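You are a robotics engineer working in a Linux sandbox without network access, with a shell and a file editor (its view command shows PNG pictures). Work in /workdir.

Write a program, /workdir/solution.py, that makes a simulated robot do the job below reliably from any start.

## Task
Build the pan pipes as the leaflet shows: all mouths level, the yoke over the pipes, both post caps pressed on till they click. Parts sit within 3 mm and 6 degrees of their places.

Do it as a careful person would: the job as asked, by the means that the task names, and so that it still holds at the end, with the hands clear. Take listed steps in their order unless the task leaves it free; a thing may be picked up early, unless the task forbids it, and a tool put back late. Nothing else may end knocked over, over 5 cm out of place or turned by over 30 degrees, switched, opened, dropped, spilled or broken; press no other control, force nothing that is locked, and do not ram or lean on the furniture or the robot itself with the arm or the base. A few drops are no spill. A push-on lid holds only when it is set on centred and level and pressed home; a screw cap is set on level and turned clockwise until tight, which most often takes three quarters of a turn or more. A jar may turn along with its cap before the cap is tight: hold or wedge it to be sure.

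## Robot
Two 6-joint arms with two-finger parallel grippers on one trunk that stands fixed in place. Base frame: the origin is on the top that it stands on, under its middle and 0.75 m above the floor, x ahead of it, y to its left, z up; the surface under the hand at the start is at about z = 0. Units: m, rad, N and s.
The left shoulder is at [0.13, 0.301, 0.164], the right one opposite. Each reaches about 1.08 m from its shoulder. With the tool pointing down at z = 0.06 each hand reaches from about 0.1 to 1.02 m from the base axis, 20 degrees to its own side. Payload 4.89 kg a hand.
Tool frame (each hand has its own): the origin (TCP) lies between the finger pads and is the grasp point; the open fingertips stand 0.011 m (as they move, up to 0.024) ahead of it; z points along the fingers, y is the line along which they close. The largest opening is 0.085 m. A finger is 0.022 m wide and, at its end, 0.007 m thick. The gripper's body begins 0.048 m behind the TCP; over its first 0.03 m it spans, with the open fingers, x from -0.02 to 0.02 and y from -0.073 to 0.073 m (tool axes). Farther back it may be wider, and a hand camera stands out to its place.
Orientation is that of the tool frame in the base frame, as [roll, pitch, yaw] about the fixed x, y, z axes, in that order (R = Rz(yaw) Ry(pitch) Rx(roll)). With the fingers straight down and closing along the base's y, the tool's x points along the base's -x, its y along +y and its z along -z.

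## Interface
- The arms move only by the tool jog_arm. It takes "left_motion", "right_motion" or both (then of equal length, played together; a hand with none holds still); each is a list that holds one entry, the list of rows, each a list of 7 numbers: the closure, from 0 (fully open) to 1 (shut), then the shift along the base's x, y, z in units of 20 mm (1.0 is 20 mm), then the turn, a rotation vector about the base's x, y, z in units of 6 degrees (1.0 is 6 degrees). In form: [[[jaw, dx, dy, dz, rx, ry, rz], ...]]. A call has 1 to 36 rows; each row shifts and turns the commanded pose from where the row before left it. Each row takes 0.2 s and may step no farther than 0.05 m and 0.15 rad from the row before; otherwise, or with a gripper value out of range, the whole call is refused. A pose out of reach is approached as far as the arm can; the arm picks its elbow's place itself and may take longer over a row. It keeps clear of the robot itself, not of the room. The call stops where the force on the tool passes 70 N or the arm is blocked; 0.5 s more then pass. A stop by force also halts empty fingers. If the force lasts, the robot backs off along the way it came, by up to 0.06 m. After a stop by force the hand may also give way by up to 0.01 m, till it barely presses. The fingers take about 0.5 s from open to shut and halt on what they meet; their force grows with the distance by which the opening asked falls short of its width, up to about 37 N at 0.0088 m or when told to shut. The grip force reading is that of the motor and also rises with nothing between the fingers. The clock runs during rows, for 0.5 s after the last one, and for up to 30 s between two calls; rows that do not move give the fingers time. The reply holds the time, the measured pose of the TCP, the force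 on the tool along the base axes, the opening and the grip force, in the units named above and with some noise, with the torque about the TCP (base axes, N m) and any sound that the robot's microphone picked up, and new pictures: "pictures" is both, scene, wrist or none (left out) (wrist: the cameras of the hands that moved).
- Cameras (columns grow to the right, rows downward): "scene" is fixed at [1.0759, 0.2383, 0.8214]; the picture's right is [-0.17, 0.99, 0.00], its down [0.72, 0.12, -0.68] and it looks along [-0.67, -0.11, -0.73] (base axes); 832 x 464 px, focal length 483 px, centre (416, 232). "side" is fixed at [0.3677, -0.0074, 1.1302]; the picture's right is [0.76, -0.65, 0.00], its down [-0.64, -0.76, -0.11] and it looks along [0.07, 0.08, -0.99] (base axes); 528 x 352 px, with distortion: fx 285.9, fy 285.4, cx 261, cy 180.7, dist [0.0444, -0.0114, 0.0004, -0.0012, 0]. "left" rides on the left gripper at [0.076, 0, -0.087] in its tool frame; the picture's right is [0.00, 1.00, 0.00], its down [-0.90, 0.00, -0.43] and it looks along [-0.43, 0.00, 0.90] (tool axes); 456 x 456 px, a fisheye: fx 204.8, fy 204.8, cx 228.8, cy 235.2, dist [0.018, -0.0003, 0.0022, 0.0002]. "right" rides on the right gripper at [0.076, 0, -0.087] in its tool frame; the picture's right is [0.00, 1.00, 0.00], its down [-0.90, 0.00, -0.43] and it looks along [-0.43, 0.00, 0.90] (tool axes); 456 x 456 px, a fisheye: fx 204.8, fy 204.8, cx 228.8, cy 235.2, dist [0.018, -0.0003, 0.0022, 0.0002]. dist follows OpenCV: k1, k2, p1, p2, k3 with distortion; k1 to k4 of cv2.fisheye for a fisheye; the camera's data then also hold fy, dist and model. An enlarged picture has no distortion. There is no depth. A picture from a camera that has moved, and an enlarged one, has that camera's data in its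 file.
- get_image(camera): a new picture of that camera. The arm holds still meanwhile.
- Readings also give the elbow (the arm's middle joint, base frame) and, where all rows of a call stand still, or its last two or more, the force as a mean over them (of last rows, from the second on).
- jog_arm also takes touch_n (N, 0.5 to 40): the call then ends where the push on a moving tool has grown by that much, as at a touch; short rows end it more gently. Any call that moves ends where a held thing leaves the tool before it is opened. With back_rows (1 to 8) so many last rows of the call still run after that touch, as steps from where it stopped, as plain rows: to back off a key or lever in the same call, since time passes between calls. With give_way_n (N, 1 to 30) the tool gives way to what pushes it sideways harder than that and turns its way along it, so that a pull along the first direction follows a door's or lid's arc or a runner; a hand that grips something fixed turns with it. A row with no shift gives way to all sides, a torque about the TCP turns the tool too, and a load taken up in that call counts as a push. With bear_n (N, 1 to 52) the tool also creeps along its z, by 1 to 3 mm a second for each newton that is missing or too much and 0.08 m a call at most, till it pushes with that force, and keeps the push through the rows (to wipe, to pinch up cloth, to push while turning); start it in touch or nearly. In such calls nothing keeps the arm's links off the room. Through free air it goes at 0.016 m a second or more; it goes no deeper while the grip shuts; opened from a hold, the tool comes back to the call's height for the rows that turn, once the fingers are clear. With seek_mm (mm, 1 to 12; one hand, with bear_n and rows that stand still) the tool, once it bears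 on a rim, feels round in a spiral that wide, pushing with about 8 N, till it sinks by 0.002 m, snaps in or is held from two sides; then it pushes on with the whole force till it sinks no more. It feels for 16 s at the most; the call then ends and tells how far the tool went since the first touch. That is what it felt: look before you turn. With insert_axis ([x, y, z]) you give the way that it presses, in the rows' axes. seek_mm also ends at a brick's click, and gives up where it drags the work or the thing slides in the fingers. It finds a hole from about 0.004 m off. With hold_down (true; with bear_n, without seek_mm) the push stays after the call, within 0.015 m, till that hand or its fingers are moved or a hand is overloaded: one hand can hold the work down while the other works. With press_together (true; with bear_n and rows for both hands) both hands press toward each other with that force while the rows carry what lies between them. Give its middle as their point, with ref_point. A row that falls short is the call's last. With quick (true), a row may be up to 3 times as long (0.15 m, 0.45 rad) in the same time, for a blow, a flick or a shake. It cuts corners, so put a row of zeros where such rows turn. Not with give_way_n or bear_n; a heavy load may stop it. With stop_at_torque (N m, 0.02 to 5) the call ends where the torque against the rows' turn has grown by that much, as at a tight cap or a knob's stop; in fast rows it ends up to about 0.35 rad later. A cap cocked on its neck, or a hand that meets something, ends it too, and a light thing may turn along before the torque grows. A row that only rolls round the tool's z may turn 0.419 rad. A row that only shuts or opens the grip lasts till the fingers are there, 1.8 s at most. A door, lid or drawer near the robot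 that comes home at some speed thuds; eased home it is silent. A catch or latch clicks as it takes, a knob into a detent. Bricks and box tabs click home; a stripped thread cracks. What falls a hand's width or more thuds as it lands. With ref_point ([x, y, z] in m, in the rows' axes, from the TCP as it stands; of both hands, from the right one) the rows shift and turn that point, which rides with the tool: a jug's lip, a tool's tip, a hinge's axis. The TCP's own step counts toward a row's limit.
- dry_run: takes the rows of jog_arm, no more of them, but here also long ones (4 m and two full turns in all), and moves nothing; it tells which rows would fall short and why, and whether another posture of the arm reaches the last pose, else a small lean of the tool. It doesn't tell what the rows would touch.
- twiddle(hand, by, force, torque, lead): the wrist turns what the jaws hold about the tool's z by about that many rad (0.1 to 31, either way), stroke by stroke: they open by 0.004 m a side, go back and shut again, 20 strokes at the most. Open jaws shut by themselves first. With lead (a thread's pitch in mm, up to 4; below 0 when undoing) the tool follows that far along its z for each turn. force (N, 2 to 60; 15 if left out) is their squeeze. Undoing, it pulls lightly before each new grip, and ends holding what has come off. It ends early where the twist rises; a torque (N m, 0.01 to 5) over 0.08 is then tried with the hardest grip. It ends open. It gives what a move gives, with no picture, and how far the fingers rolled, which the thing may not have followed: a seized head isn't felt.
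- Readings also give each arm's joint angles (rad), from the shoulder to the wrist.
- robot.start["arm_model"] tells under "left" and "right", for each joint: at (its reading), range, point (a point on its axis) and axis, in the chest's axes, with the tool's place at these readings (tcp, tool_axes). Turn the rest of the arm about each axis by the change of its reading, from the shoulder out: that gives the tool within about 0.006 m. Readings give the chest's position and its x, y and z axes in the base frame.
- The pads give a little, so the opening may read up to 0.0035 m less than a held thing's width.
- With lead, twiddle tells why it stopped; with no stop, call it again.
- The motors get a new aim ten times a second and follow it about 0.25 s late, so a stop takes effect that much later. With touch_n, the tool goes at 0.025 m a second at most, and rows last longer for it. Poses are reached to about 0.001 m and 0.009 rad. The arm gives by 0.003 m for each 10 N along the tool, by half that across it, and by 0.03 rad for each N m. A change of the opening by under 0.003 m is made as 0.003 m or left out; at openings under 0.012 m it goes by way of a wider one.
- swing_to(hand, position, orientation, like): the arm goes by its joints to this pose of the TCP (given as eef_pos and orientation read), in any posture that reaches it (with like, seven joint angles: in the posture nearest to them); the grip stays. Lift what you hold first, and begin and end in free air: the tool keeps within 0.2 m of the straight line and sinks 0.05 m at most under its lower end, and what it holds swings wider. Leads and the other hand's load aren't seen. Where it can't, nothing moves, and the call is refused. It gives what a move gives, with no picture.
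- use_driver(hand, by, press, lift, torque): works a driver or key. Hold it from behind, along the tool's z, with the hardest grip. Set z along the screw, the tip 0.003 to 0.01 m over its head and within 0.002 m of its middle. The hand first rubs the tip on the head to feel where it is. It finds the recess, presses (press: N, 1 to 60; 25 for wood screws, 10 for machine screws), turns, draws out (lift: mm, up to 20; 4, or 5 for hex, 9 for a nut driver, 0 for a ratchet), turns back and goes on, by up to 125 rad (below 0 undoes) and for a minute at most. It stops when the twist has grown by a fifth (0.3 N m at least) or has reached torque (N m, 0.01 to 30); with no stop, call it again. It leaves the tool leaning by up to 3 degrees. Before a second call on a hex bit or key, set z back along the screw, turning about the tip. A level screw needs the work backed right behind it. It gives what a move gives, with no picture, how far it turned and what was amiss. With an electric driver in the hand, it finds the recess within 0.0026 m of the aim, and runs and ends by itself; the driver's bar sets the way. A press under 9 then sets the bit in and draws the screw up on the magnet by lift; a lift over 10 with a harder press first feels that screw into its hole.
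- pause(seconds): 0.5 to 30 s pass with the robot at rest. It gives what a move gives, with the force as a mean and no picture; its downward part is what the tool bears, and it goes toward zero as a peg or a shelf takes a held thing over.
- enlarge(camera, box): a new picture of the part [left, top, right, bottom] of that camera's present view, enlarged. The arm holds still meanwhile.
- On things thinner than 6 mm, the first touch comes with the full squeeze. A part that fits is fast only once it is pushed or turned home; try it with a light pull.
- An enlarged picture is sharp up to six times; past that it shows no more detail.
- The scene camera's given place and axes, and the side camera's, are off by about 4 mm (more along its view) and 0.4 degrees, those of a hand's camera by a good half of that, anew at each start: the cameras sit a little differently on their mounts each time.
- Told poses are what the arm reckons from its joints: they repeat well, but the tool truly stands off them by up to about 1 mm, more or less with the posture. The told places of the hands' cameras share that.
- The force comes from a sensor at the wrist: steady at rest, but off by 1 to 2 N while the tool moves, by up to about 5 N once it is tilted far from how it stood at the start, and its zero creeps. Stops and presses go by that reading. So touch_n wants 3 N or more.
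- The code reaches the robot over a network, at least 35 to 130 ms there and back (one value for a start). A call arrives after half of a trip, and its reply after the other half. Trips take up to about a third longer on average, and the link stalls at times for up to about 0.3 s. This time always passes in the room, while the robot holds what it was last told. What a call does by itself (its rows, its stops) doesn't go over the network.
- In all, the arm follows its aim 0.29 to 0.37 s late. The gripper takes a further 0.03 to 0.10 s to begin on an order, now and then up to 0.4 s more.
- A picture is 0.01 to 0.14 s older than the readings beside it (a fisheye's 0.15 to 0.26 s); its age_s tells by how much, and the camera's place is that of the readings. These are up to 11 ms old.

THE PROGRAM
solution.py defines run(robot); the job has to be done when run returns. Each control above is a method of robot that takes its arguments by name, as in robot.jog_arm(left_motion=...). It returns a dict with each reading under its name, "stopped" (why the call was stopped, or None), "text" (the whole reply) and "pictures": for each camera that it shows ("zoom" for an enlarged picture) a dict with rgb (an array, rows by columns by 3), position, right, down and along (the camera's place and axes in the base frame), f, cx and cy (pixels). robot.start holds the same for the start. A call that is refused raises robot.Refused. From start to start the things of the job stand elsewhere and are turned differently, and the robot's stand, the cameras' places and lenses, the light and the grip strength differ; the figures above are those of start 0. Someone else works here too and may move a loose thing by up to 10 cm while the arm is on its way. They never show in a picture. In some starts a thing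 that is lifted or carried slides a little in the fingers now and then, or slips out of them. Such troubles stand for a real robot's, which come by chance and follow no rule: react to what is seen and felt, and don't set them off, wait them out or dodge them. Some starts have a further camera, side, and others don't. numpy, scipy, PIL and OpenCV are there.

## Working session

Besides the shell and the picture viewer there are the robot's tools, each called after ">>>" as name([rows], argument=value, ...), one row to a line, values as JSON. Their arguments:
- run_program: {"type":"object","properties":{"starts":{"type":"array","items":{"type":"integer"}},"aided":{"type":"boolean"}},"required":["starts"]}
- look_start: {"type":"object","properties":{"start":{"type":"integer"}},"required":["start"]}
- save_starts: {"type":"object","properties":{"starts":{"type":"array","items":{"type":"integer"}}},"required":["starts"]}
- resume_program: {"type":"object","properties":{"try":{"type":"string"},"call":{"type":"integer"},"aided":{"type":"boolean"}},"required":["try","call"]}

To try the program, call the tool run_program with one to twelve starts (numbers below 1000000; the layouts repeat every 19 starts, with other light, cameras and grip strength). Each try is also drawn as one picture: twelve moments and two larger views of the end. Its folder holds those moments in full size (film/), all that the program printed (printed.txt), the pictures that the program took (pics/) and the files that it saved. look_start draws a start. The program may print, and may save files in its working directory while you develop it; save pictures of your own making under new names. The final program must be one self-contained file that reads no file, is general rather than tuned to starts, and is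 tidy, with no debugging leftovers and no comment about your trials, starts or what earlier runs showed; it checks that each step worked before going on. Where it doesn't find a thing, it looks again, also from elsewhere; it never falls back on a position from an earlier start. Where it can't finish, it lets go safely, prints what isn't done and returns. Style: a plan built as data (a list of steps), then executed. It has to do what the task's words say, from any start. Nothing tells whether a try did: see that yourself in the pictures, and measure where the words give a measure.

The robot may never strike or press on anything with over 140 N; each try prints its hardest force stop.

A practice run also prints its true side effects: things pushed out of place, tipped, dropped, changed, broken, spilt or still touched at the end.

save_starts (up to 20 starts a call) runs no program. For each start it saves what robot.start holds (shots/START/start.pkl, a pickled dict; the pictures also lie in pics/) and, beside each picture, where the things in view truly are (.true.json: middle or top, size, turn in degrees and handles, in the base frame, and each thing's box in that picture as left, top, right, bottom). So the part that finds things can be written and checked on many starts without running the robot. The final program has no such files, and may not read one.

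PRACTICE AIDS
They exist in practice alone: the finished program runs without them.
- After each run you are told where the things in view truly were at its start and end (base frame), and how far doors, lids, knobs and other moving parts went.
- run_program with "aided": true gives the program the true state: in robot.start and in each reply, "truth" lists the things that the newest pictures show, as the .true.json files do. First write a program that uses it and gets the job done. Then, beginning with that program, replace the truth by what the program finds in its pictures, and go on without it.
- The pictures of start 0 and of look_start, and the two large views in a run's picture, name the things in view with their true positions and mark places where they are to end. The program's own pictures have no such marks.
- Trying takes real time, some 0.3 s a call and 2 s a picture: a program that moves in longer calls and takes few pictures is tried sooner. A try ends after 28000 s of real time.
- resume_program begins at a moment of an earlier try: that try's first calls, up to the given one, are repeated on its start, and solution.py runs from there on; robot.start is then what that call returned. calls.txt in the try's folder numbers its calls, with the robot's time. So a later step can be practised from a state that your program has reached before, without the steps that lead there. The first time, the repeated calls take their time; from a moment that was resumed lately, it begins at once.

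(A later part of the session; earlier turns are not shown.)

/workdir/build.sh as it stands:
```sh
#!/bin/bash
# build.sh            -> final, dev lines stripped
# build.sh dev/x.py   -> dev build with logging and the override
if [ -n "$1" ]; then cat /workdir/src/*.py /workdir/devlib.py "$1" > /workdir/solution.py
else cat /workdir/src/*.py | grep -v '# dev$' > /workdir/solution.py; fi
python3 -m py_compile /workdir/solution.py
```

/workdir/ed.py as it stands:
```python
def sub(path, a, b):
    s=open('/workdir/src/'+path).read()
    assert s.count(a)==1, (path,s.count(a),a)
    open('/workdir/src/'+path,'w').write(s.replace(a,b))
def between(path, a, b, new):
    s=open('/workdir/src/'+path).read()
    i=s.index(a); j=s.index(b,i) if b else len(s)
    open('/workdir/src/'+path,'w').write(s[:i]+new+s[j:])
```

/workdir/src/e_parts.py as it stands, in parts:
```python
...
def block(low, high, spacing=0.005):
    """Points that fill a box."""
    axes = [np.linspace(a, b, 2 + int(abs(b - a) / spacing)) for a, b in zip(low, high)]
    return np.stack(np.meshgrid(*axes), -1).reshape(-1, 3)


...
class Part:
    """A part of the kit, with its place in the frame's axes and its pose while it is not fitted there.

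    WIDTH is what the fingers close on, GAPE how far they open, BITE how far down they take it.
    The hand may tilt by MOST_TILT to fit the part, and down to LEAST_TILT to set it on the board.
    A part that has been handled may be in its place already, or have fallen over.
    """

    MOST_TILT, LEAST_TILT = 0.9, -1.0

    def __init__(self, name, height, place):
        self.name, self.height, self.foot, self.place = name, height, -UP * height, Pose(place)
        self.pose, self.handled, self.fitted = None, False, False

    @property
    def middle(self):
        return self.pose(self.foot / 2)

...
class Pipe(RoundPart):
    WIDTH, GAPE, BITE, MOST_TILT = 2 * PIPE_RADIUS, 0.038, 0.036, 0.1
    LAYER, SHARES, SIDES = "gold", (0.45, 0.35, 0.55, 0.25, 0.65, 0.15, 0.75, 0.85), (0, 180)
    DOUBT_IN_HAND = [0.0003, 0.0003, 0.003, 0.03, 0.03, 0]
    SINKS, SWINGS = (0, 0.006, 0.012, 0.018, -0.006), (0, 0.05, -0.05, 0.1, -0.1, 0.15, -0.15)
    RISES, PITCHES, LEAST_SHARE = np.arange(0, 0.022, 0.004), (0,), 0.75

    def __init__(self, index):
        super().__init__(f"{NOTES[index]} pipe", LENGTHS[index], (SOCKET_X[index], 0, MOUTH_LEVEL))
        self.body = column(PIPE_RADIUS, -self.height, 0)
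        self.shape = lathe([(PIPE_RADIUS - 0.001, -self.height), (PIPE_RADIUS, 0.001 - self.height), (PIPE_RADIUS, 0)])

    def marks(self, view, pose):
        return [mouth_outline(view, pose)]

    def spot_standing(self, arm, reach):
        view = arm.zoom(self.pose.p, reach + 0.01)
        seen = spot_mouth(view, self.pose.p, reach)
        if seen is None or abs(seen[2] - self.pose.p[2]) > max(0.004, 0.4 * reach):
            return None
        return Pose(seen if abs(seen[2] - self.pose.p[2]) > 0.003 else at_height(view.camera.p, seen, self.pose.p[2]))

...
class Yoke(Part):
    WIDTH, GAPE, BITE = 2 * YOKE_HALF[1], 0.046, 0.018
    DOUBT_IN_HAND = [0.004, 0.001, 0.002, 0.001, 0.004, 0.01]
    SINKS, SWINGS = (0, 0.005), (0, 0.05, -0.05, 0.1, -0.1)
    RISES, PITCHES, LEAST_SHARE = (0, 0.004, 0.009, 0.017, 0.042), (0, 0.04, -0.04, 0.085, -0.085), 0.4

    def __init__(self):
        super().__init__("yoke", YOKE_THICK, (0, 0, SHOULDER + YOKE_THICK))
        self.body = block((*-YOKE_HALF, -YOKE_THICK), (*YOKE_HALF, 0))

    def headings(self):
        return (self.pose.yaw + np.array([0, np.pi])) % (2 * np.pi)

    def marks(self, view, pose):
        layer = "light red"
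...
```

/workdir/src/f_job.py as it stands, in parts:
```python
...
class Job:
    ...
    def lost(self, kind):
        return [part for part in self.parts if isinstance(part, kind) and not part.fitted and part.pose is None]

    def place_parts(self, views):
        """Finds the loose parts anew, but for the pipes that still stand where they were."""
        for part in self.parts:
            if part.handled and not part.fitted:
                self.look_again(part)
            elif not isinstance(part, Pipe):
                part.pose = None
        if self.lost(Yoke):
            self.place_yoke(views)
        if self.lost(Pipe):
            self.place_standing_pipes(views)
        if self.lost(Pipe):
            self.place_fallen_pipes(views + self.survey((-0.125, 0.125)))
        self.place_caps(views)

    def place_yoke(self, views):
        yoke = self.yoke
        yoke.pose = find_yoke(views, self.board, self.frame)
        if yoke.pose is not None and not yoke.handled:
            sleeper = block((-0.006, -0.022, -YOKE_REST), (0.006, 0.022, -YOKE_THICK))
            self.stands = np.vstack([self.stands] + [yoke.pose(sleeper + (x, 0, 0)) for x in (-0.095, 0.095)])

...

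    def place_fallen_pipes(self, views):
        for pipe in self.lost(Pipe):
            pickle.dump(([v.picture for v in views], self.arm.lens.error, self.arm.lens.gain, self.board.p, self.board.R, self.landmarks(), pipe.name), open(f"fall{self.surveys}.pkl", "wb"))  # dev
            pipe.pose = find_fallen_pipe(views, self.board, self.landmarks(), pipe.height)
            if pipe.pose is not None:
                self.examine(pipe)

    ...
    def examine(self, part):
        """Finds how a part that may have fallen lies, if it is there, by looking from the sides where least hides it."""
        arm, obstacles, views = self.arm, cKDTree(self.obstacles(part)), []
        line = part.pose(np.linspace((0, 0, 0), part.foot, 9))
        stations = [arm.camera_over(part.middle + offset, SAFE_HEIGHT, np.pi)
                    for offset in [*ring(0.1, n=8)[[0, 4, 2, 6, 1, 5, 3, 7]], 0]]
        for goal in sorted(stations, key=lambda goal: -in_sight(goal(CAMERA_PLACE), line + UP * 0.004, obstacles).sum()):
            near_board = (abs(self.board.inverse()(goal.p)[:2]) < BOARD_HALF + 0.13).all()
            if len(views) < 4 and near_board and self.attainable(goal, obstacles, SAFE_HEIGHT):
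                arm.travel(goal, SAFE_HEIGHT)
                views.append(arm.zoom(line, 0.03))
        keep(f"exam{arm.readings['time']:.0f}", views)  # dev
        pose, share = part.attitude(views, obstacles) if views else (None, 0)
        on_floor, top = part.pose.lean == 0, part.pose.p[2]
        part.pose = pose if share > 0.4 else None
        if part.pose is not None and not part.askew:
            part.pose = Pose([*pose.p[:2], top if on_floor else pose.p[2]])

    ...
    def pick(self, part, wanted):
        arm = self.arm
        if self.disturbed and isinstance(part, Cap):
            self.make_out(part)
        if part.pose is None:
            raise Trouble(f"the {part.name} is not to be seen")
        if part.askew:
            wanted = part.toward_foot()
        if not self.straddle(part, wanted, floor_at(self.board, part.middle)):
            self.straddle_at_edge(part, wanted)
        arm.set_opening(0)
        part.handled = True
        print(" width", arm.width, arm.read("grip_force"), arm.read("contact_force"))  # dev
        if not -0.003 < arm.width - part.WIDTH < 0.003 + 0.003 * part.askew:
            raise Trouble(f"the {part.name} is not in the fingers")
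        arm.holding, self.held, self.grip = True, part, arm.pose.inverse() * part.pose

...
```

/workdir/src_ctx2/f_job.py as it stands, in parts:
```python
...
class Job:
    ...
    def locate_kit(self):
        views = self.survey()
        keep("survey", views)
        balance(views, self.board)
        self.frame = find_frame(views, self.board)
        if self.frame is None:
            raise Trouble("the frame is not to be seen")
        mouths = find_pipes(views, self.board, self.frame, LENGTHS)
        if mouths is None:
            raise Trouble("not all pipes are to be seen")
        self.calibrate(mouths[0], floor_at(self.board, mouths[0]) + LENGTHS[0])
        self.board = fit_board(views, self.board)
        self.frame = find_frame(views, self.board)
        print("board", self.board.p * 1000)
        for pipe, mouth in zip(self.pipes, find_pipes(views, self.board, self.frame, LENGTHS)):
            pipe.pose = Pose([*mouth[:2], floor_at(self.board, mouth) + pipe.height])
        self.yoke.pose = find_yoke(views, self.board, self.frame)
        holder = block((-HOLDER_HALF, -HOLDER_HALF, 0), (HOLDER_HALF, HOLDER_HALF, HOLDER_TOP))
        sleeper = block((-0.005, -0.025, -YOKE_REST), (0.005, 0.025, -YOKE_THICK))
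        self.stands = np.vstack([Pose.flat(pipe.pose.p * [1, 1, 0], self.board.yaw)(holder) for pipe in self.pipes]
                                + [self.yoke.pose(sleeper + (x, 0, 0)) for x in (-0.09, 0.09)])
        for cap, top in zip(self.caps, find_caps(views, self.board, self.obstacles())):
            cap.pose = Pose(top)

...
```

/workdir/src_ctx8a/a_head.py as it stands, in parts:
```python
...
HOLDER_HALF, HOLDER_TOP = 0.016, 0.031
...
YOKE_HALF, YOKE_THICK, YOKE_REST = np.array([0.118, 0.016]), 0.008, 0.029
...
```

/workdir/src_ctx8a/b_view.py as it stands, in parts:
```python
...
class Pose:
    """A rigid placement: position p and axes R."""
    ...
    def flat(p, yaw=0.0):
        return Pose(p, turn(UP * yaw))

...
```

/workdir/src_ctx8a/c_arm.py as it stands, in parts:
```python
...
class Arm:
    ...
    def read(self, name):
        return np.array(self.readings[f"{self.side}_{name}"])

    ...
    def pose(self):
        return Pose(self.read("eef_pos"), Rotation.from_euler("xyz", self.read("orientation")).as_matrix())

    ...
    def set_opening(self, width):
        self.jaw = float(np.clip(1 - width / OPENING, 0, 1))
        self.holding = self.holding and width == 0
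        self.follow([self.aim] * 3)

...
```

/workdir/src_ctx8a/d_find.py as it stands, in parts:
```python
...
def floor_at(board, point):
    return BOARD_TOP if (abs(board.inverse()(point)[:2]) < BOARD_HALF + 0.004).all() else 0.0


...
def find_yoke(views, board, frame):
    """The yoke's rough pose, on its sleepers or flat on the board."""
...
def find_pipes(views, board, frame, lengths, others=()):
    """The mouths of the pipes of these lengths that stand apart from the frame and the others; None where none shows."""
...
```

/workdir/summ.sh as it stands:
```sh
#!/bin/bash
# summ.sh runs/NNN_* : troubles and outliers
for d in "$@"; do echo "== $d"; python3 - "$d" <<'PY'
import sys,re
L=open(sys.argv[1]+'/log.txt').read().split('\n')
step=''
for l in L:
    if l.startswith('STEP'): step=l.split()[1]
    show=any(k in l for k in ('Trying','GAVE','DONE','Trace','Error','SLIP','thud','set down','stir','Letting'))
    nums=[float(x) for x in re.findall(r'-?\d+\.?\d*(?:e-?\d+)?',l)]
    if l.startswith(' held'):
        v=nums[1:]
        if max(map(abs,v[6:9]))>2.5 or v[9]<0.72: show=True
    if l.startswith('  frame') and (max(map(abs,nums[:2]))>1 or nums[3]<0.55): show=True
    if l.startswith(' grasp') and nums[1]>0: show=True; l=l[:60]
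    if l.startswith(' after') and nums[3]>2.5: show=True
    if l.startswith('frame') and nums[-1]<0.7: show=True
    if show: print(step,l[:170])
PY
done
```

```bash
cd /workdir && python3 - <<'EOF'
exec(open('/workdir/ed.py').read())
sub('e_parts.py',"abs(seen[2] - self.pose.p[2]) > 0.003 else","abs(seen[2] - self.pose.p[2]) > 0.002 else")
sub('f_job.py',"on_floor, top = part.pose.lean == 0, part.pose.p[2]","on_floor, top = part.pose.lean < 0.001, part.pose.p[2]")
between('f_job.py',"    def place_yoke(self, views):","    def place_fallen_pipes(",'''    def note_stand(self, part):
        """Adds to the obstacles what the part rests in till it is first taken."""
        if part.pose is not None and not part.handled:
            yaw = part.pose.yaw if part is self.yoke else self.board.yaw
            self.stands = np.vstack([self.stands, Pose.flat(part.pose.p * [1, 1, 0], yaw)(part.STAND)])

    def place_standing_pipes(self, views):
        pipes, others = self.lost(Pipe), [pipe.pose for pipe in self.pipes if pipe.pose is not None]
        for pipe, mouth in zip(pipes, find_pipes(views, self.board, self.frame, [pipe.height for pipe in pipes], others)):
            if mouth is not None:
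                pipe.pose = Pose([*mouth[:2], floor_at(self.board, mouth) + pipe.height])
                self.note_stand(pipe)
                if pipe.handled:
                    self.examine(pipe)

''')
sub('f_job.py',"""            self.place_yoke(views)
""","""            self.yoke.pose = find_yoke(views, self.board, self.frame)
            self.note_stand(self.yoke)
""")
sub('f_job.py',"""        arm.set_opening(0)
        part.handled = True
""","""        self.note_stand(part)
        arm.set_opening(0)
        part.handled = True
""")
sub('e_parts.py',"""    MOST_TILT, LEAST_TILT = 0.9, -1.0
""","""    MOST_TILT, LEAST_TILT, STAND = 0.9, -1.0, np.zeros((0, 3))
""")
sub('e_parts.py',"""    A part that has been handled may be in its place already, or have fallen over.
""","""    At first it rests in its STAND; once it has been handled, it may be in its place or have fallen over.
    In the fingers it may have slid by one of the SINKS and SWINGS; over its place it may stick at one
    of the RISES and PITCHES.
""")
sub('e_parts.py',"""    RISES, PITCHES, LEAST_SHARE = np.arange(0, 0.022, 0.004), (0,), 0.75
""","""    RISES, PITCHES, LEAST_SHARE = np.arange(0, 0.022, 0.004), (0,), 0.75
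    STAND = block((-HOLDER_HALF, -HOLDER_HALF, 0), (HOLDER_HALF, HOLDER_HALF, HOLDER_TOP))
""")
sub('e_parts.py',"""(0, 0.04, -0.04, 0.085, -0.085), 0.4
""","""(0, 0.04, -0.04, 0.085, -0.085), 0.4
    STAND = np.vstack([block((x - 0.006, -0.022, 0), (x + 0.006, 0.022, YOKE_REST - YOKE_THICK)) for x in (-0.095, 0.095)])
""")
EOF
./build.sh dev/t2.py
```

```text
(no output)
```

>>> run_program(starts=[111,112,118,119,120,121,122,123])

```text
start 111: the program ran to its end; ended at 584 s after 329 calls; force stops 0; side effects: none; picture: runs/041_start111/film.png
truly, at the start (base frame, m): do pipe middle [0.405, 0.37, 0.096], turned -90.0 degrees; re pipe middle [0.305, -0.05, 0.087], turned -90.0 degrees; mi pipe middle [0.305, 0.44, 0.079], turned -90.0 degrees; fa pipe middle [0.405, -0.12, 0.075], turned -90.0 degrees; sol pipe middle [0.305, 0.37, 0.069], turned -90.0 degrees; la pipe middle [0.305, -0.19, 0.063], turned -90.0 degrees; si pipe middle [0.305, 0.51, 0.057], turned -90.0 degrees; high do pipe middle [0.405, -0.05, 0.055], turned -90.0 degrees; high re pipe middle [0.405, 0.44, 0.051], turned -90.0 degrees; pipe yoke middle [0.215, 0.16, 0.025], turned -90.0 degrees; post cap middle [0.435, 0.164, 0.017], turned 51.0 degrees; post cap middle [0.249, -0.012, 0.017], turned 6.0 degrees; electric pencil sharpener start key middle [0.555, 0.312, 0.112], slid to -0.0 (shut 0.0, open 0.003); electric pencil sharpener middle [0.59, 0.3, 0.055], turned -90.0 degrees; pan pipe frame middle [0.36, 0.16, 0.09], turned -90.0 degrees; electric pencil sharpener shavings drawer middle [0.579, 0.3, 0.019], slid to 0.0 (shut 0.0, open 0.07)
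truly, at the end (base frame, m): do pipe middle [0.36, 0.242, 0.11], turned -90.0 degrees; re pipe middle [0.36, 0.221, 0.119], turned -90.0 degrees; mi pipe middle [0.361, 0.201, 0.127], turned -90.0 degrees; fa pipe middle [0.36, 0.181, 0.131], turned -90.0 degrees; sol pipe middle [0.36, 0.16, 0.137], turned -90.0 degrees; la pipe middle [0.36, 0.139, 0.143], turned -75.0 degrees; si pipe middle [0.36, 0.119, 0.148], turned -91.0 degrees; high do pipe middle [0.36, 0.098, 0.151], turned -90.0 degrees; high re pipe middle [0.361, 0.078, 0.155], turned -90.0 degrees; pipe yoke middle [0.36, 0.16, 0.159], turned -90.0 degrees; post cap middle [0.36, 0.266, 0.171], turned 52.0 degrees; post cap middle [0.36, 0.054, 0.171], turned 6.0 degrees; pan pipe frame middle [0.36, 0.16, 0.09], turned -90.0 degrees; rubber stamp middle [0.23, -1.0, 0.034], turned -90.0 degrees; pan pipe work board middle [0.325, 0.16, 0.016], turned -90.0 degrees; record card middle [0.23, -0.867, 0.001], turned -86.0 degrees
truly, parts that move: electric pencil sharpener start key slides from 0 (shut) to 3 (open) mm: -0 at the start, -0 to -0 on the way, -0 at the end; electric pencil sharpener shavings drawer slides from 0 (shut) to 70 (open) mm: 0 at the start, 0 to 0 on the way, 0 at the end; label printer battery cover turns from 0 (shut) to 115 (open) degrees: 0 at the start, 0 to 0 on the way, 0 at the end; label printer letter q key slides from 0 (shut) to 3 (open) mm: -0 at the start, -0 to -0 on the way, -0 at the end; label printer letter w key slides from 0 (shut) to 3 (open) mm: -0 at the start, -0 to -0 on the way, -0 at the end; label printer letter a key slides from 0 (shut) to 3 (open) mm: -0 at the start, -0 to -0 on the way, -0 at the end; label printer letter z key slides from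 0 (shut) to 3 (open) mm: -0 at the start, -0 to -0 on the way, -0 at the end

start 112: the program ran to its end; ended at 543 s after 315 calls; force stops 0; side effects: none; picture: runs/041_start112/film.png
truly, at the start (base frame, m): do pipe middle [0.405, 0.52, 0.096], turned -90.0 degrees; re pipe middle [0.305, 0.1, 0.087], turned -90.0 degrees; mi pipe middle [0.305, 0.59, 0.079], turned -90.0 degrees; fa pipe middle [0.405, 0.03, 0.075], turned -90.0 degrees; sol pipe middle [0.305, 0.52, 0.069], turned -90.0 degrees; la pipe middle [0.305, -0.04, 0.063], turned -90.0 degrees; si pipe middle [0.305, 0.66, 0.057], turned -90.0 degrees; high do pipe middle [0.405, 0.1, 0.055], turned -90.0 degrees; high re pipe middle [0.405, 0.59, 0.051], turned -90.0 degrees; pipe yoke middle [0.215, 0.31, 0.025], turned -90.0 degrees; post cap middle [0.321, 0.488, 0.017], turned 165.0 degrees; post cap middle [0.48, -0.034, 0.017], turned -133.0 degrees; headphones middle [0.122, 0.945, 0.02], turned 100.0 degrees; bar lamp arm middle [0.475, 1.096, 0.322], turned to -0.0 degrees (shut 0.0, open 50.0); bar lamp middle [0.475, 0.995, 0.142], turned 0.0 degrees; bar lamp switch middle [0.44, 0.995, 0.023], turned to -0.0 degrees (shut 0.0, open 24.0)
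truly, at the end (base frame, m): do pipe middle [0.36, 0.392, 0.11], turned -90.0 degrees; re pipe middle [0.359, 0.372, 0.119], turned -90.0 degrees; mi pipe middle [0.36, 0.351, 0.127], turned -90.0 degrees; fa pipe middle [0.36, 0.33, 0.131], turned -90.0 degrees; sol pipe middle [0.359, 0.31, 0.137], turned -90.0 degrees; la pipe middle [0.36, 0.29, 0.143], turned -90.0 degrees; si pipe middle [0.36, 0.269, 0.148], turned -90.0 degrees; high do pipe middle [0.36, 0.248, 0.151], turned -90.0 degrees; high re pipe middle [0.36, 0.228, 0.155], turned -90.0 degrees; pipe yoke middle [0.36, 0.309, 0.159], turned -90.0 degrees; post cap middle [0.36, 0.416, 0.171], turned 143.0 degrees; post cap middle [0.36, 0.204, 0.171], turned -58.0 degrees; pan pipe frame middle [0.36, 0.31, 0.09], turned -90.0 degrees; rubber stamp middle [0.23, -0.85, 0.034], turned -90.0 degrees; pan pipe work board middle [0.324, 0.31, 0.016], turned -90.0 degrees; battery charger middle [0.578, 0.22, 0.014], turned -90.0 degrees
truly, parts that move: bar lamp arm turns from 0 (shut) to 50 (open) degrees: -0 at the start, -0 to -0 on the way, -0 at the end; bar lamp switch turns from 0 (shut) to 24 (open) degrees: -0 at the start, -0 to -0 on the way, -0 at the end; electric pencil sharpener start key slides from 0 (shut) to 3 (open) mm: -0 at the start, -0 to -0 on the way, -0 at the end; electric pencil sharpener shavings drawer slides from 0 (shut) to 70 (open) mm: 0 at the start, 0 to 0 on the way, 0 at the end; label printer battery cover turns from 0 (shut) to 115 (open) degrees: 0 at the start, 0 to 0 on the way, 0 at the end; label printer letter q key slides from 0 (shut) to 3 (open) mm: -0 at the start, -0 to -0 on the way, -0 at the end; label printer letter w key slides from 0 (shut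) to 3 (open) mm: -0 at the start, -0 to -0 on the way, -0 at the end; label printer letter a key slides from 0 (shut) to 3 (open) mm: -0 at the start, -0 to -0 on the way, -0 at the end

start 118: the program ran to its end; ended at 725 s after 386 calls; force stops 0; side effects: none; picture: runs/041_start118/film.png
truly, at the start (base frame, m): do pipe middle [0.405, 0.32, 0.096], turned -90.0 degrees; re pipe middle [0.305, -0.1, 0.087], turned -90.0 degrees; mi pipe middle [0.305, 0.39, 0.079], turned -90.0 degrees; fa pipe middle [0.405, -0.17, 0.075], turned -90.0 degrees; sol pipe middle [0.305, 0.32, 0.069], turned -90.0 degrees; la pipe middle [0.305, -0.24, 0.063], turned -90.0 degrees; si pipe middle [0.305, 0.46, 0.057], turned -90.0 degrees; high do pipe middle [0.405, -0.1, 0.055], turned -90.0 degrees; high re pipe middle [0.405, 0.39, 0.051], turned -90.0 degrees; pipe yoke middle [0.215, 0.11, 0.025], turned -90.0 degrees; post cap middle [0.16, 0.347, 0.017], turned 33.0 degrees; post cap middle [0.198, -0.145, 0.017], turned 97.0 degrees; pan pipe frame middle [0.36, 0.11, 0.09], turned -90.0 degrees; battery charger middle [0.578, 0.02, 0.014], turned -90.0 degrees; bar lamp plug middle [0.745, 0.51, 0.075], turned -90.0 degrees; electric pencil sharpener start key middle [0.555, 0.262, 0.112], slid to -0.0 (shut 0.0, open 0.003)
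truly, at the end (base frame, m): do pipe middle [0.36, 0.192, 0.11], turned -90.0 degrees; re pipe middle [0.36, 0.172, 0.119], turned -90.0 degrees; mi pipe middle [0.36, 0.151, 0.127], turned -90.0 degrees; fa pipe middle [0.36, 0.131, 0.131], turned -90.0 degrees; sol pipe middle [0.466, 0.315, 0.017], turned -15.0 degrees; la pipe middle [0.305, -0.24, 0.063], turned -90.0 degrees; si pipe middle [0.305, 0.46, 0.057], turned -90.0 degrees; high do pipe middle [0.405, -0.1, 0.055], turned -90.0 degrees; high re pipe middle [0.405, 0.39, 0.051], turned -90.0 degrees; pipe yoke middle [0.215, 0.11, 0.025], turned -90.0 degrees; post cap middle [0.16, 0.347, 0.017], turned 33.0 degrees; post cap middle [0.198, -0.145, 0.017], turned 97.0 degrees; wireless charging pad middle [0.58, -0.22, 0.006], turned -90.0 degrees; wireless charging pad plug middle [0.745, -0.29, 0.075], turned -90.0 degrees; card terminal six key middle [0.259, -0.784, 0.028], slid to -0.0 (shut 0.0, open 0.003); record card middle [0.23, -0.917, 0.001], turned -86.0 degrees
truly, parts that move: electric pencil sharpener start key slides from 0 (shut) to 3 (open) mm: -0 at the start, -0 to -0 on the way, -0 at the end; electric pencil sharpener shavings drawer slides from 0 (shut) to 70 (open) mm: 0 at the start, 0 to 0 on the way, 0 at the end; label printer battery cover turns from 0 (shut) to 115 (open) degrees: 0 at the start, 0 to 0 on the way, 0 at the end; label printer letter q key slides from 0 (shut) to 3 (open) mm: -0 at the start, -0 to -0 on the way, -0 at the end; label printer letter w key slides from 0 (shut) to 3 (open) mm: -0 at the start, -0 to -0 on the way, -0 at the end; label printer letter a key slides from 0 (shut) to 3 (open) mm: -0 at the start, -0 to -0 on the way, -0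 at the end; card terminal six key slides from 0 (shut) to 3 (open) mm: -0 at the start, -0 to -0 on the way, -0 at the end; card terminal three key slides from 0 (shut) to 3 (open) mm: -0 at the start, -0 to -0 on the way, -0 at the end

start 119: the program ran to its end; ended at 1020 s after 625 calls; force stops 0; side effects: none; picture: runs/041_start119/film.png
truly, at the start (base frame, m): do pipe middle [0.405, 0.37, 0.096], turned -90.0 degrees; re pipe middle [0.305, -0.05, 0.087], turned -90.0 degrees; mi pipe middle [0.305, 0.44, 0.079], turned -90.0 degrees; fa pipe middle [0.405, -0.12, 0.075], turned -90.0 degrees; sol pipe middle [0.305, 0.37, 0.069], turned -90.0 degrees; la pipe middle [0.305, -0.19, 0.063], turned -90.0 degrees; si pipe middle [0.305, 0.51, 0.057], turned -90.0 degrees; high do pipe middle [0.405, -0.05, 0.055], turned -90.0 degrees; high re pipe middle [0.405, 0.44, 0.051], turned -90.0 degrees; pipe yoke middle [0.215, 0.16, 0.025], turned -90.0 degrees; post cap middle [0.172, 0.272, 0.017], turned 147.0 degrees; post cap middle [0.236, -0.1, 0.017], turned -54.0 degrees; bar lamp middle [0.475, 0.845, 0.142], turned 0.0 degrees; battery charger plug middle [0.745, 0.0, 0.075], turned -90.0 degrees; battery charger middle [0.578, 0.07, 0.014], turned -90.0 degrees; bar lamp arm middle [0.475, 0.946, 0.322], turned to -0.0 degrees (shut 0.0, open 50.0)
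truly, at the end (base frame, m): do pipe middle [0.36, 0.241, 0.11], turned -80.0 degrees; re pipe middle [0.36, 0.221, 0.119], turned -90.0 degrees; mi pipe middle [0.36, 0.201, 0.127], turned -90.0 degrees; fa pipe middle [0.36, 0.18, 0.131], turned -90.0 degrees; sol pipe middle [0.361, 0.16, 0.137], turned -90.0 degrees; la pipe middle [0.36, 0.139, 0.143], turned -90.0 degrees; si pipe middle [0.36, 0.119, 0.148], turned -72.0 degrees; high do pipe middle [0.361, 0.098, 0.151], turned -90.0 degrees; high re pipe middle [0.361, 0.078, 0.155], turned -90.0 degrees; pipe yoke middle [0.361, 0.16, 0.159], turned -90.0 degrees; post cap middle [0.36, 0.054, 0.171], turned 162.0 degrees; post cap middle [0.36, 0.266, 0.171], turned -55.0 degrees; pan pipe frame middle [0.36, 0.16, 0.09], turned -90.0 degrees; rubber stamp middle [0.23, -1.0, 0.034], turned -90.0 degrees; pan pipe work board middle [0.325, 0.16, 0.016], turned -90.0 degrees; record card middle [0.23, -0.867, 0.001], turned -86.0 degrees
truly, parts that move: bar lamp arm turns from 0 (shut) to 50 (open) degrees: -0 at the start, -0 to -0 on the way, -0 at the end; bar lamp switch turns from 0 (shut) to 24 (open) degrees: -0 at the start, -0 to -0 on the way, -0 at the end; electric pencil sharpener start key slides from 0 (shut) to 3 (open) mm: -0 at the start, -0 to -0 on the way, -0 at the end; card terminal zero key slides from 0 (shut) to 3 (open) mm: -0 at the start, -0 to -0 on the way, -0 at the end; electric pencil sharpener shavings drawer slides from 0 (shut) to 70 (open) mm: 0 at the start, 0 to 0 on the way, 0 at the end; label printer battery cover turns from 0 (shut) to 115 (open) degrees: 0 at the start, 0 to 0 on the way, 0 at the end; label printer letter q key slides from 0 (shut) to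 3 (open) mm: -0 at the start, -0 to -0 on the way, -0 at the end; label printer letter w key slides from 0 (shut) to 3 (open) mm: -0 at the start, -0 to -0 on the way, -0 at the end

start 120: the program ran to its end; ended at 609 s after 346 calls; force stops 0; side effects: none; picture: runs/041_start120/film.png
truly, at the start (base frame, m): do pipe middle [0.405, 0.37, 0.096], turned -90.0 degrees; re pipe middle [0.305, -0.05, 0.087], turned -90.0 degrees; mi pipe middle [0.305, 0.44, 0.079], turned -90.0 degrees; fa pipe middle [0.405, -0.12, 0.075], turned -90.0 degrees; sol pipe middle [0.305, 0.37, 0.069], turned -90.0 degrees; la pipe middle [0.305, -0.19, 0.063], turned -90.0 degrees; si pipe middle [0.305, 0.51, 0.057], turned -90.0 degrees; high do pipe middle [0.405, -0.05, 0.055], turned -90.0 degrees; high re pipe middle [0.405, 0.44, 0.051], turned -90.0 degrees; pipe yoke middle [0.215, 0.16, 0.025], turned -90.0 degrees; post cap middle [0.197, 0.329, 0.017], turned 7.0 degrees; post cap middle [0.157, 0.232, 0.017], turned 149.0 degrees; bar lamp arm middle [0.475, 0.946, 0.322], turned to -0.0 degrees (shut 0.0, open 50.0); battery charger plug middle [0.745, 0.0, 0.075], turned -90.0 degrees; battery charger front bay spring middle [0.575, 0.095, 0.024], slid to -0.0 (shut 0.0, open 0.003); battery charger middle [0.578, 0.07, 0.014], turned -90.0 degrees
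truly, at the end (base frame, m): do pipe middle [0.36, 0.242, 0.11], turned -90.0 degrees; re pipe middle [0.361, 0.222, 0.119], turned -90.0 degrees; mi pipe middle [0.361, 0.201, 0.127], turned -90.0 degrees; fa pipe middle [0.36, 0.18, 0.131], turned -90.0 degrees; sol pipe middle [0.361, 0.16, 0.137], turned -90.0 degrees; la pipe middle [0.361, 0.139, 0.143], turned -90.0 degrees; si pipe middle [0.36, 0.119, 0.148], turned -90.0 degrees; high do pipe middle [0.36, 0.098, 0.151], turned -90.0 degrees; high re pipe middle [0.36, 0.077, 0.155], turned -90.0 degrees; pipe yoke middle [0.361, 0.159, 0.159], turned -90.0 degrees; post cap middle [0.36, 0.266, 0.171], turned 7.0 degrees; post cap middle [0.36, 0.054, 0.171], turned 149.0 degrees; pan pipe frame middle [0.36, 0.16, 0.09], turned -90.0 degrees; rubber stamp middle [0.23, -1.0, 0.034], turned -90.0 degrees; pan pipe work board middle [0.325, 0.16, 0.016], turned -90.0 degrees; record card middle [0.23, -0.867, 0.001], turned -86.0 degrees
truly, parts that move: bar lamp arm turns from 0 (shut) to 50 (open) degrees: -0 at the start, -0 to -0 on the way, -0 at the end; battery charger front bay spring slides from 0 (shut) to 3 (open) mm: -0 at the start, -0 to -0 on the way, -0 at the end; bar lamp switch turns from 0 (shut) to 24 (open) degrees: -0 at the start, -0 to -0 on the way, -0 at the end; electric pencil sharpener start key slides from 0 (shut) to 3 (open) mm: -0 at the start, -0 to -0 on the way, -0 at the end; electric pencil sharpener shavings drawer slides from 0 (shut) to 70 (open) mm: 0 at the start, 0 to 0 on the way, 0 at the end; battery charger back bay spring slides from 0 (shut) to 3 (open) mm: -0 at the start, -0 to -0 on the way, -0 at the end; label printer battery cover turns from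 0 (shut) to 115 (open) degrees: 0 at the start, 0 to 0 on the way, 0 at the end; label printer letter q key slides from 0 (shut) to 3 (open) mm: -0 at the start, -0 to -0 on the way, -0 at the end

start 121: the program ran to its end; ended at 564 s after 326 calls; force stops 0; side effects: none; picture: runs/041_start121/film.png
truly, at the start (base frame, m): do pipe middle [0.405, 0.52, 0.096], turned -90.0 degrees; re pipe middle [0.305, 0.1, 0.087], turned -90.0 degrees; mi pipe middle [0.305, 0.59, 0.079], turned -90.0 degrees; fa pipe middle [0.405, 0.03, 0.075], turned -90.0 degrees; sol pipe middle [0.305, 0.52, 0.069], turned -90.0 degrees; la pipe middle [0.305, -0.04, 0.063], turned -90.0 degrees; si pipe middle [0.305, 0.66, 0.057], turned -90.0 degrees; high do pipe middle [0.405, 0.1, 0.055], turned -90.0 degrees; high re pipe middle [0.405, 0.59, 0.051], turned -90.0 degrees; pipe yoke middle [0.215, 0.31, 0.025], turned -90.0 degrees; post cap middle [0.397, 0.688, 0.017], turned -120.0 degrees; post cap middle [0.289, 0.205, 0.017], turned 69.0 degrees; electric pencil sharpener start key middle [0.555, 0.462, 0.112], slid to -0.0 (shut 0.0, open 0.003); electric pencil sharpener middle [0.59, 0.45, 0.055], turned -90.0 degrees; label printer battery cover middle [0.351, -0.155, 0.032], turned to 0.0 degrees (shut 0.0, open 115.0); label printer letter q key middle [0.285, -0.132, 0.026], slid to -0.0 (shut 0.0, open 0.003)
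truly, at the end (base frame, m): do pipe middle [0.361, 0.392, 0.11], turned -90.0 degrees; re pipe middle [0.36, 0.371, 0.119], turned -90.0 degrees; mi pipe middle [0.36, 0.351, 0.127], turned -90.0 degrees; fa pipe middle [0.36, 0.33, 0.131], turned -90.0 degrees; sol pipe middle [0.36, 0.31, 0.137], turned -90.0 degrees; la pipe middle [0.36, 0.289, 0.143], turned -90.0 degrees; si pipe middle [0.361, 0.269, 0.148], turned -90.0 degrees; high do pipe middle [0.36, 0.249, 0.151], turned -90.0 degrees; high re pipe middle [0.36, 0.228, 0.155], turned -90.0 degrees; pipe yoke middle [0.361, 0.31, 0.159], turned -90.0 degrees; post cap middle [0.36, 0.416, 0.171], turned -119.0 degrees; post cap middle [0.361, 0.204, 0.171], turned 69.0 degrees; pan pipe frame middle [0.361, 0.31, 0.09], turned -90.0 degrees; rubber stamp middle [0.23, -0.85, 0.034], turned -90.0 degrees; pan pipe work board middle [0.325, 0.31, 0.016], turned -90.0 degrees; battery charger middle [0.578, 0.22, 0.014], turned -90.0 degrees
truly, parts that move: electric pencil sharpener start key slides from 0 (shut) to 3 (open) mm: -0 at the start, -0 to -0 on the way, -0 at the end; label printer battery cover turns from 0 (shut) to 115 (open) degrees: 0 at the start, 0 to 0 on the way, 0 at the end; label printer letter q key slides from 0 (shut) to 3 (open) mm: -0 at the start, -0 to -0 on the way, -0 at the end; electric pencil sharpener shavings drawer slides from 0 (shut) to 70 (open) mm: 0 at the start, 0 to 0 on the way, 0 at the end; label printer letter w key slides from 0 (shut) to 3 (open) mm: -0 at the start, -0 to -0 on the way, -0 at the end; label printer letter a key slides from 0 (shut) to 3 (open) mm: -0 at the start, -0 to -0 on the way, -0 at the end; label printer letter z key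 slides from 0 (shut) to 3 (open) mm: -0 at the start, -0 to -0 on the way, -0 at the end

start 122: the program ran to its end; ended at 537 s after 305 calls; force stops 0; side effects: none; picture: runs/041_start122/film.png
truly, at the start (base frame, m): do pipe middle [0.405, 0.37, 0.096], turned -90.0 degrees; re pipe middle [0.305, -0.05, 0.087], turned -90.0 degrees; mi pipe middle [0.305, 0.44, 0.079], turned -90.0 degrees; fa pipe middle [0.405, -0.12, 0.075], turned -90.0 degrees; sol pipe middle [0.305, 0.37, 0.069], turned -90.0 degrees; la pipe middle [0.305, -0.19, 0.063], turned -90.0 degrees; si pipe middle [0.305, 0.51, 0.057], turned -90.0 degrees; high do pipe middle [0.405, -0.05, 0.055], turned -90.0 degrees; high re pipe middle [0.405, 0.44, 0.051], turned -90.0 degrees; pipe yoke middle [0.215, 0.16, 0.025], turned -90.0 degrees; post cap middle [0.47, 0.278, 0.017], turned 109.0 degrees; post cap middle [0.262, -0.005, 0.017], turned -126.0 degrees; pan pipe frame middle [0.36, 0.16, 0.09], turned -90.0 degrees; electric pencil sharpener start key middle [0.555, 0.312, 0.112], slid to -0.0 (shut 0.0, open 0.003); pan pipe work board middle [0.325, 0.16, 0.016], turned -90.0 degrees; battery charger middle [0.578, 0.07, 0.014], turned -90.0 degrees
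truly, at the end (base frame, m): do pipe middle [0.36, 0.242, 0.11], turned -90.0 degrees; re pipe middle [0.36, 0.221, 0.119], turned -90.0 degrees; mi pipe middle [0.36, 0.201, 0.127], turned -90.0 degrees; fa pipe middle [0.36, 0.18, 0.131], turned -90.0 degrees; sol pipe middle [0.36, 0.159, 0.137], turned -90.0 degrees; la pipe middle [0.36, 0.139, 0.143], turned -90.0 degrees; si pipe middle [0.36, 0.119, 0.148], turned -90.0 degrees; high do pipe middle [0.36, 0.098, 0.151], turned -90.0 degrees; high re pipe middle [0.36, 0.078, 0.155], turned -90.0 degrees; pipe yoke middle [0.361, 0.16, 0.159], turned -90.0 degrees; post cap middle [0.36, 0.054, 0.171], turned 161.0 degrees; post cap middle [0.36, 0.266, 0.171], turned -126.0 degrees; pan pipe frame middle [0.36, 0.16, 0.09], turned -90.0 degrees; rubber stamp middle [0.23, -1.0, 0.034], turned -90.0 degrees; pan pipe work board middle [0.325, 0.16, 0.016], turned -90.0 degrees; record card middle [0.23, -0.867, 0.001], turned -86.0 degrees
truly, parts that move: electric pencil sharpener start key slides from 0 (shut) to 3 (open) mm: -0 at the start, -0 to -0 on the way, -0 at the end; card terminal nine key slides from 0 (shut) to 3 (open) mm: -0 at the start, -0 to -0 on the way, -0 at the end; card terminal confirm key slides from 0 (shut) to 3 (open) mm: -0 at the start, -0 to -0 on the way, -0 at the end; card terminal five key slides from 0 (shut) to 3 (open) mm: -0 at the start, -0 to -0 on the way, -0 at the end; electric pencil sharpener shavings drawer slides from 0 (shut) to 70 (open) mm: 0 at the start, 0 to 0 on the way, 0 at the end; label printer battery cover turns from 0 (shut) to 115 (open) degrees: 0 at the start, 0 to 0 on the way, 0 at the end; label printer letter q key slides from 0 (shut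) to 3 (open) mm: -0 at the start, -0 to -0 on the way, -0 at the end; label printer letter w key slides from 0 (shut) to 3 (open) mm: -0 at the start, -0 to -0 on the way, -0 at the end

start 123: the program ran to its end; ended at 1131 s after 720 calls; force stops 0; side effects: none; picture: runs/041_start123/film.png
truly, at the start (base frame, m): do pipe middle [0.405, 0.52, 0.096], turned -90.0 degrees; re pipe middle [0.305, 0.1, 0.087], turned -90.0 degrees; mi pipe middle [0.305, 0.59, 0.079], turned -90.0 degrees; fa pipe middle [0.405, 0.03, 0.075], turned -90.0 degrees; sol pipe middle [0.305, 0.52, 0.069], turned -90.0 degrees; la pipe middle [0.305, -0.04, 0.063], turned -90.0 degrees; si pipe middle [0.305, 0.66, 0.057], turned -90.0 degrees; high do pipe middle [0.405, 0.1, 0.055], turned -90.0 degrees; high re pipe middle [0.405, 0.59, 0.051], turned -90.0 degrees; pipe yoke middle [0.215, 0.31, 0.025], turned -90.0 degrees; post cap middle [0.471, 0.341, 0.017], turned 36.0 degrees; post cap middle [0.491, 0.246, 0.017], turned -164.0 degrees; bar lamp arm middle [0.475, 1.096, 0.322], turned to -0.0 degrees (shut 0.0, open 50.0); headphones middle [0.122, 0.945, 0.02], turned 100.0 degrees; label printer battery cover middle [0.351, -0.155, 0.032], turned to 0.0 degrees (shut 0.0, open 115.0); label printer letter q key middle [0.285, -0.132, 0.026], slid to -0.0 (shut 0.0, open 0.003)
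truly, at the end (base frame, m): do pipe middle [0.361, 0.392, 0.11], turned -90.0 degrees; re pipe middle [0.361, 0.371, 0.119], turned -90.0 degrees; mi pipe middle [0.361, 0.351, 0.127], turned -90.0 degrees; fa pipe middle [0.361, 0.33, 0.131], turned -90.0 degrees; sol pipe middle [0.361, 0.31, 0.137], turned -90.0 degrees; la pipe middle [0.36, 0.29, 0.143], turned -73.0 degrees; si pipe middle [0.361, 0.269, 0.148], turned -90.0 degrees; high do pipe middle [0.36, 0.248, 0.151], turned -90.0 degrees; high re pipe middle [0.361, 0.228, 0.155], turned -90.0 degrees; pipe yoke middle [0.361, 0.309, 0.159], turned -90.0 degrees; post cap middle [0.36, 0.204, 0.171], turned -25.0 degrees; post cap middle [0.361, 0.416, 0.171], turned 109.0 degrees; pan pipe frame middle [0.361, 0.31, 0.09], turned -90.0 degrees; rubber stamp middle [0.23, -0.85, 0.034], turned -90.0 degrees; pan pipe work board middle [0.325, 0.31, 0.016], turned -90.0 degrees; battery charger middle [0.578, 0.22, 0.014], turned -90.0 degrees
truly, parts that move: bar lamp arm turns from 0 (shut) to 50 (open) degrees: -0 at the start, -0 to -0 on the way, -0 at the end; label printer battery cover turns from 0 (shut) to 115 (open) degrees: 0 at the start, 0 to 0 on the way, 0 at the end; label printer letter q key slides from 0 (shut) to 3 (open) mm: -0 at the start, -0 to -0 on the way, -0 at the end; electric pencil sharpener start key slides from 0 (shut) to 3 (open) mm: -0 at the start, -0 to -0 on the way, -0 at the end; electric pencil sharpener shavings drawer slides from 0 (shut) to 70 (open) mm: 0 at the start, 0 to 0 on the way, 0 at the end; label printer letter w key slides from 0 (shut) to 3 (open) mm: -0 at the start, -0 to -0 on the way, -0 at the end; label printer letter a key slides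 from 0 (shut) to 3 (open) mm: -0 at the start, -0 to -0 on the way, -0 at the end; label printer letter z key slides from 0 (shut) to 3 (open) mm: -0 at the start, -0 to -0 on the way, -0 at the end
```

```bash
cd /workdir && cp -r src src_ctx9a && ls runs | tail -12 && ./summ.sh runs/041_* 2>&1 | head -150
```

```text
040_start114
040_start115
040_start116
040_start117
041_start111
041_start112
041_start118
041_start119
041_start120
041_start121
041_start122
041_start123
== runs/041_start111
8  after [360.4 118.5 114.9] 14.7 [-0.5 -0.3 -0.1] 0.5
12  grasp post cap 128 22 1.24 9.0 32.0
12  set down [226.7 169.   24. ] [  0.  127.4  21.9] 0.24632464455825873
16 DONE 583.6
== runs/041_start112
11  grasp yoke 90 22 1.06 9.0 46.0
16 DONE 543.1
== runs/041_start118
6 Trying to set in the sol pipe: the sol pipe is not to be seen.
6  set down [447.5 261.1 128.4] [ 0.  90.3 -6.5] 0.16482230075399598
6 Trying to set in the sol pipe: the sol pipe is not where it was.
6 Trying to set in the sol pipe: the sol pipe is not to be seen.
6 Trying to set in the sol pipe: the sol pipe is not to be seen.
6 Trying to set in the sol pipe: the sol pipe is not to be seen.
6 GAVE UP
== runs/041_start119
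11    SLIP 426.1 [214.  161.1  74.2] stopped in row 4 (left hand): the held thing left the tool; the commanded pose is now the measured one
11 Trying to lay the yoke over the pipes: the part slipped out of the fingers.
14  grasp post cap 135 38 1.61 9.0 32.0
14  set down [265.3 184.1  15.2] [127.  90. -15.] 0.06879282197708457
14  set down [257.9 130.1  17. ] [90.1 90.  -0.1] 0.06582784525219773
14  set down [209.1 156.4  17. ] [ 90.  240.   -0.2] 0.0651970231724372
14  grasp post cap 239 45 0.41 9.0 32.0
14  set down [203.5 146.7  24. ] [  0. 240. -15.] 0.0672324570981491
14    SLIP 769.7 [201.6 146.3 153.7] stopped in row 4 (left hand): the held thing left the tool; the commanded pose is now the measured one
14 Trying to put on the second cap: the part slipped out of the fingers.
14  grasp post cap 105 38 1.46 9.0 32.0
14  set down [247.  124.3  15.2] [126.9 105.1 -15. ] 0.06803711961878112
14    SLIP 852.0 [242.3 143.1  59.3] stopped in row 11 (left hand): the held thing left the tool; the commanded pose is now the measured one
14 Trying to put on the second cap: the part slipped out of the fingers.
14  grasp post cap 2 38 0.43 9.0 32.0
14  set down [189.9 130.   24. ] [  0.    1.7 -15. ] 0.06882798296425355
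16 DONE 1020.3
== runs/041_start120
12  grasp post cap 105 22 1.04 9.0 32.0
12  set down [244.5 189.4  24. ] [  0.  105.   21.8] 0.06730444369434255
14  grasp post cap 165 15 0.94 9.0 32.0
14  set down [184.6 149.2  24. ] [  0.  165.   14.8] 0.06641240931995787
16 DONE 608.9
== runs/041_start121
11  grasp yoke 90 22 1.06 9.0 46.0
14  grasp post cap 22 30 1.27 9.0 32.0
14  set down [246.1 140.9  24. ] [ 0.  22.4 30.3] 0.06651122724993866
16 DONE 564.4
== runs/041_start122
16 DONE 537.3
== runs/041_start123
11  grasp yoke 90 22 1.06 9.0 46.0
12  grasp post cap 112 15 1.33 9.0 32.0
12  set down [464.9 160.1  24. ] [ 0.  90.  14.9] 0.09704129770576336
12    SLIP 479.1 [477.6 267.3  96.5] stopped in row 5 (left hand): the held thing left the tool; the commanded pose is now the measured one
12 Trying to put on the first cap: the part slipped out of the fingers.
12  set down [464.9 152.6  17. ] [90. 90. -0.] 0.09447712206949907
12  set down [465.   92.6  17.1] [ 89.8 180.2  -0. ] 0.06558737982102361
12    SLIP 605.5 [464.8  99.3  56.4] stopped in row 5 (left hand): the held thing left the tool; the commanded pose is now the measured one
12 Trying to put on the first cap: the part slipped out of the fingers.
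14  set down [464.9  92.6  17.1] [ 89.8 180.   -0.2] 0.06437647764686369
14  set down [464.7  92.6  17. ] [ 90.  178.7   0.1] 0.06508017160028365
14  set down [464.7  92.6  17.1] [ 89.7 178.6   0.2] 0.06526593876464495
14  set down [464.7  92.6  17. ] [ 90.  178.2  -0.2] 0.06449077546218365
14  set down [464.7  92.6  17. ] [ 90.1 178.3  -0.2] 0.06496226725462832
14 Trying to put on the second cap: the post cap could not be stood up.
14  set down [464.7  92.6  17.1] [ 89.8 177.9  -0.1] 0.06552562683082078
14  set down [464.7  92.6  17.1] [ 89.8 177.9   0.1] 0.06523212083172861
14  grasp post cap 86 52 0.79 9.0 32.0
14  set down [465. -17.  24.] [  0.  90. -15.] 0.06696987112036623
16 DONE 1131.4
```

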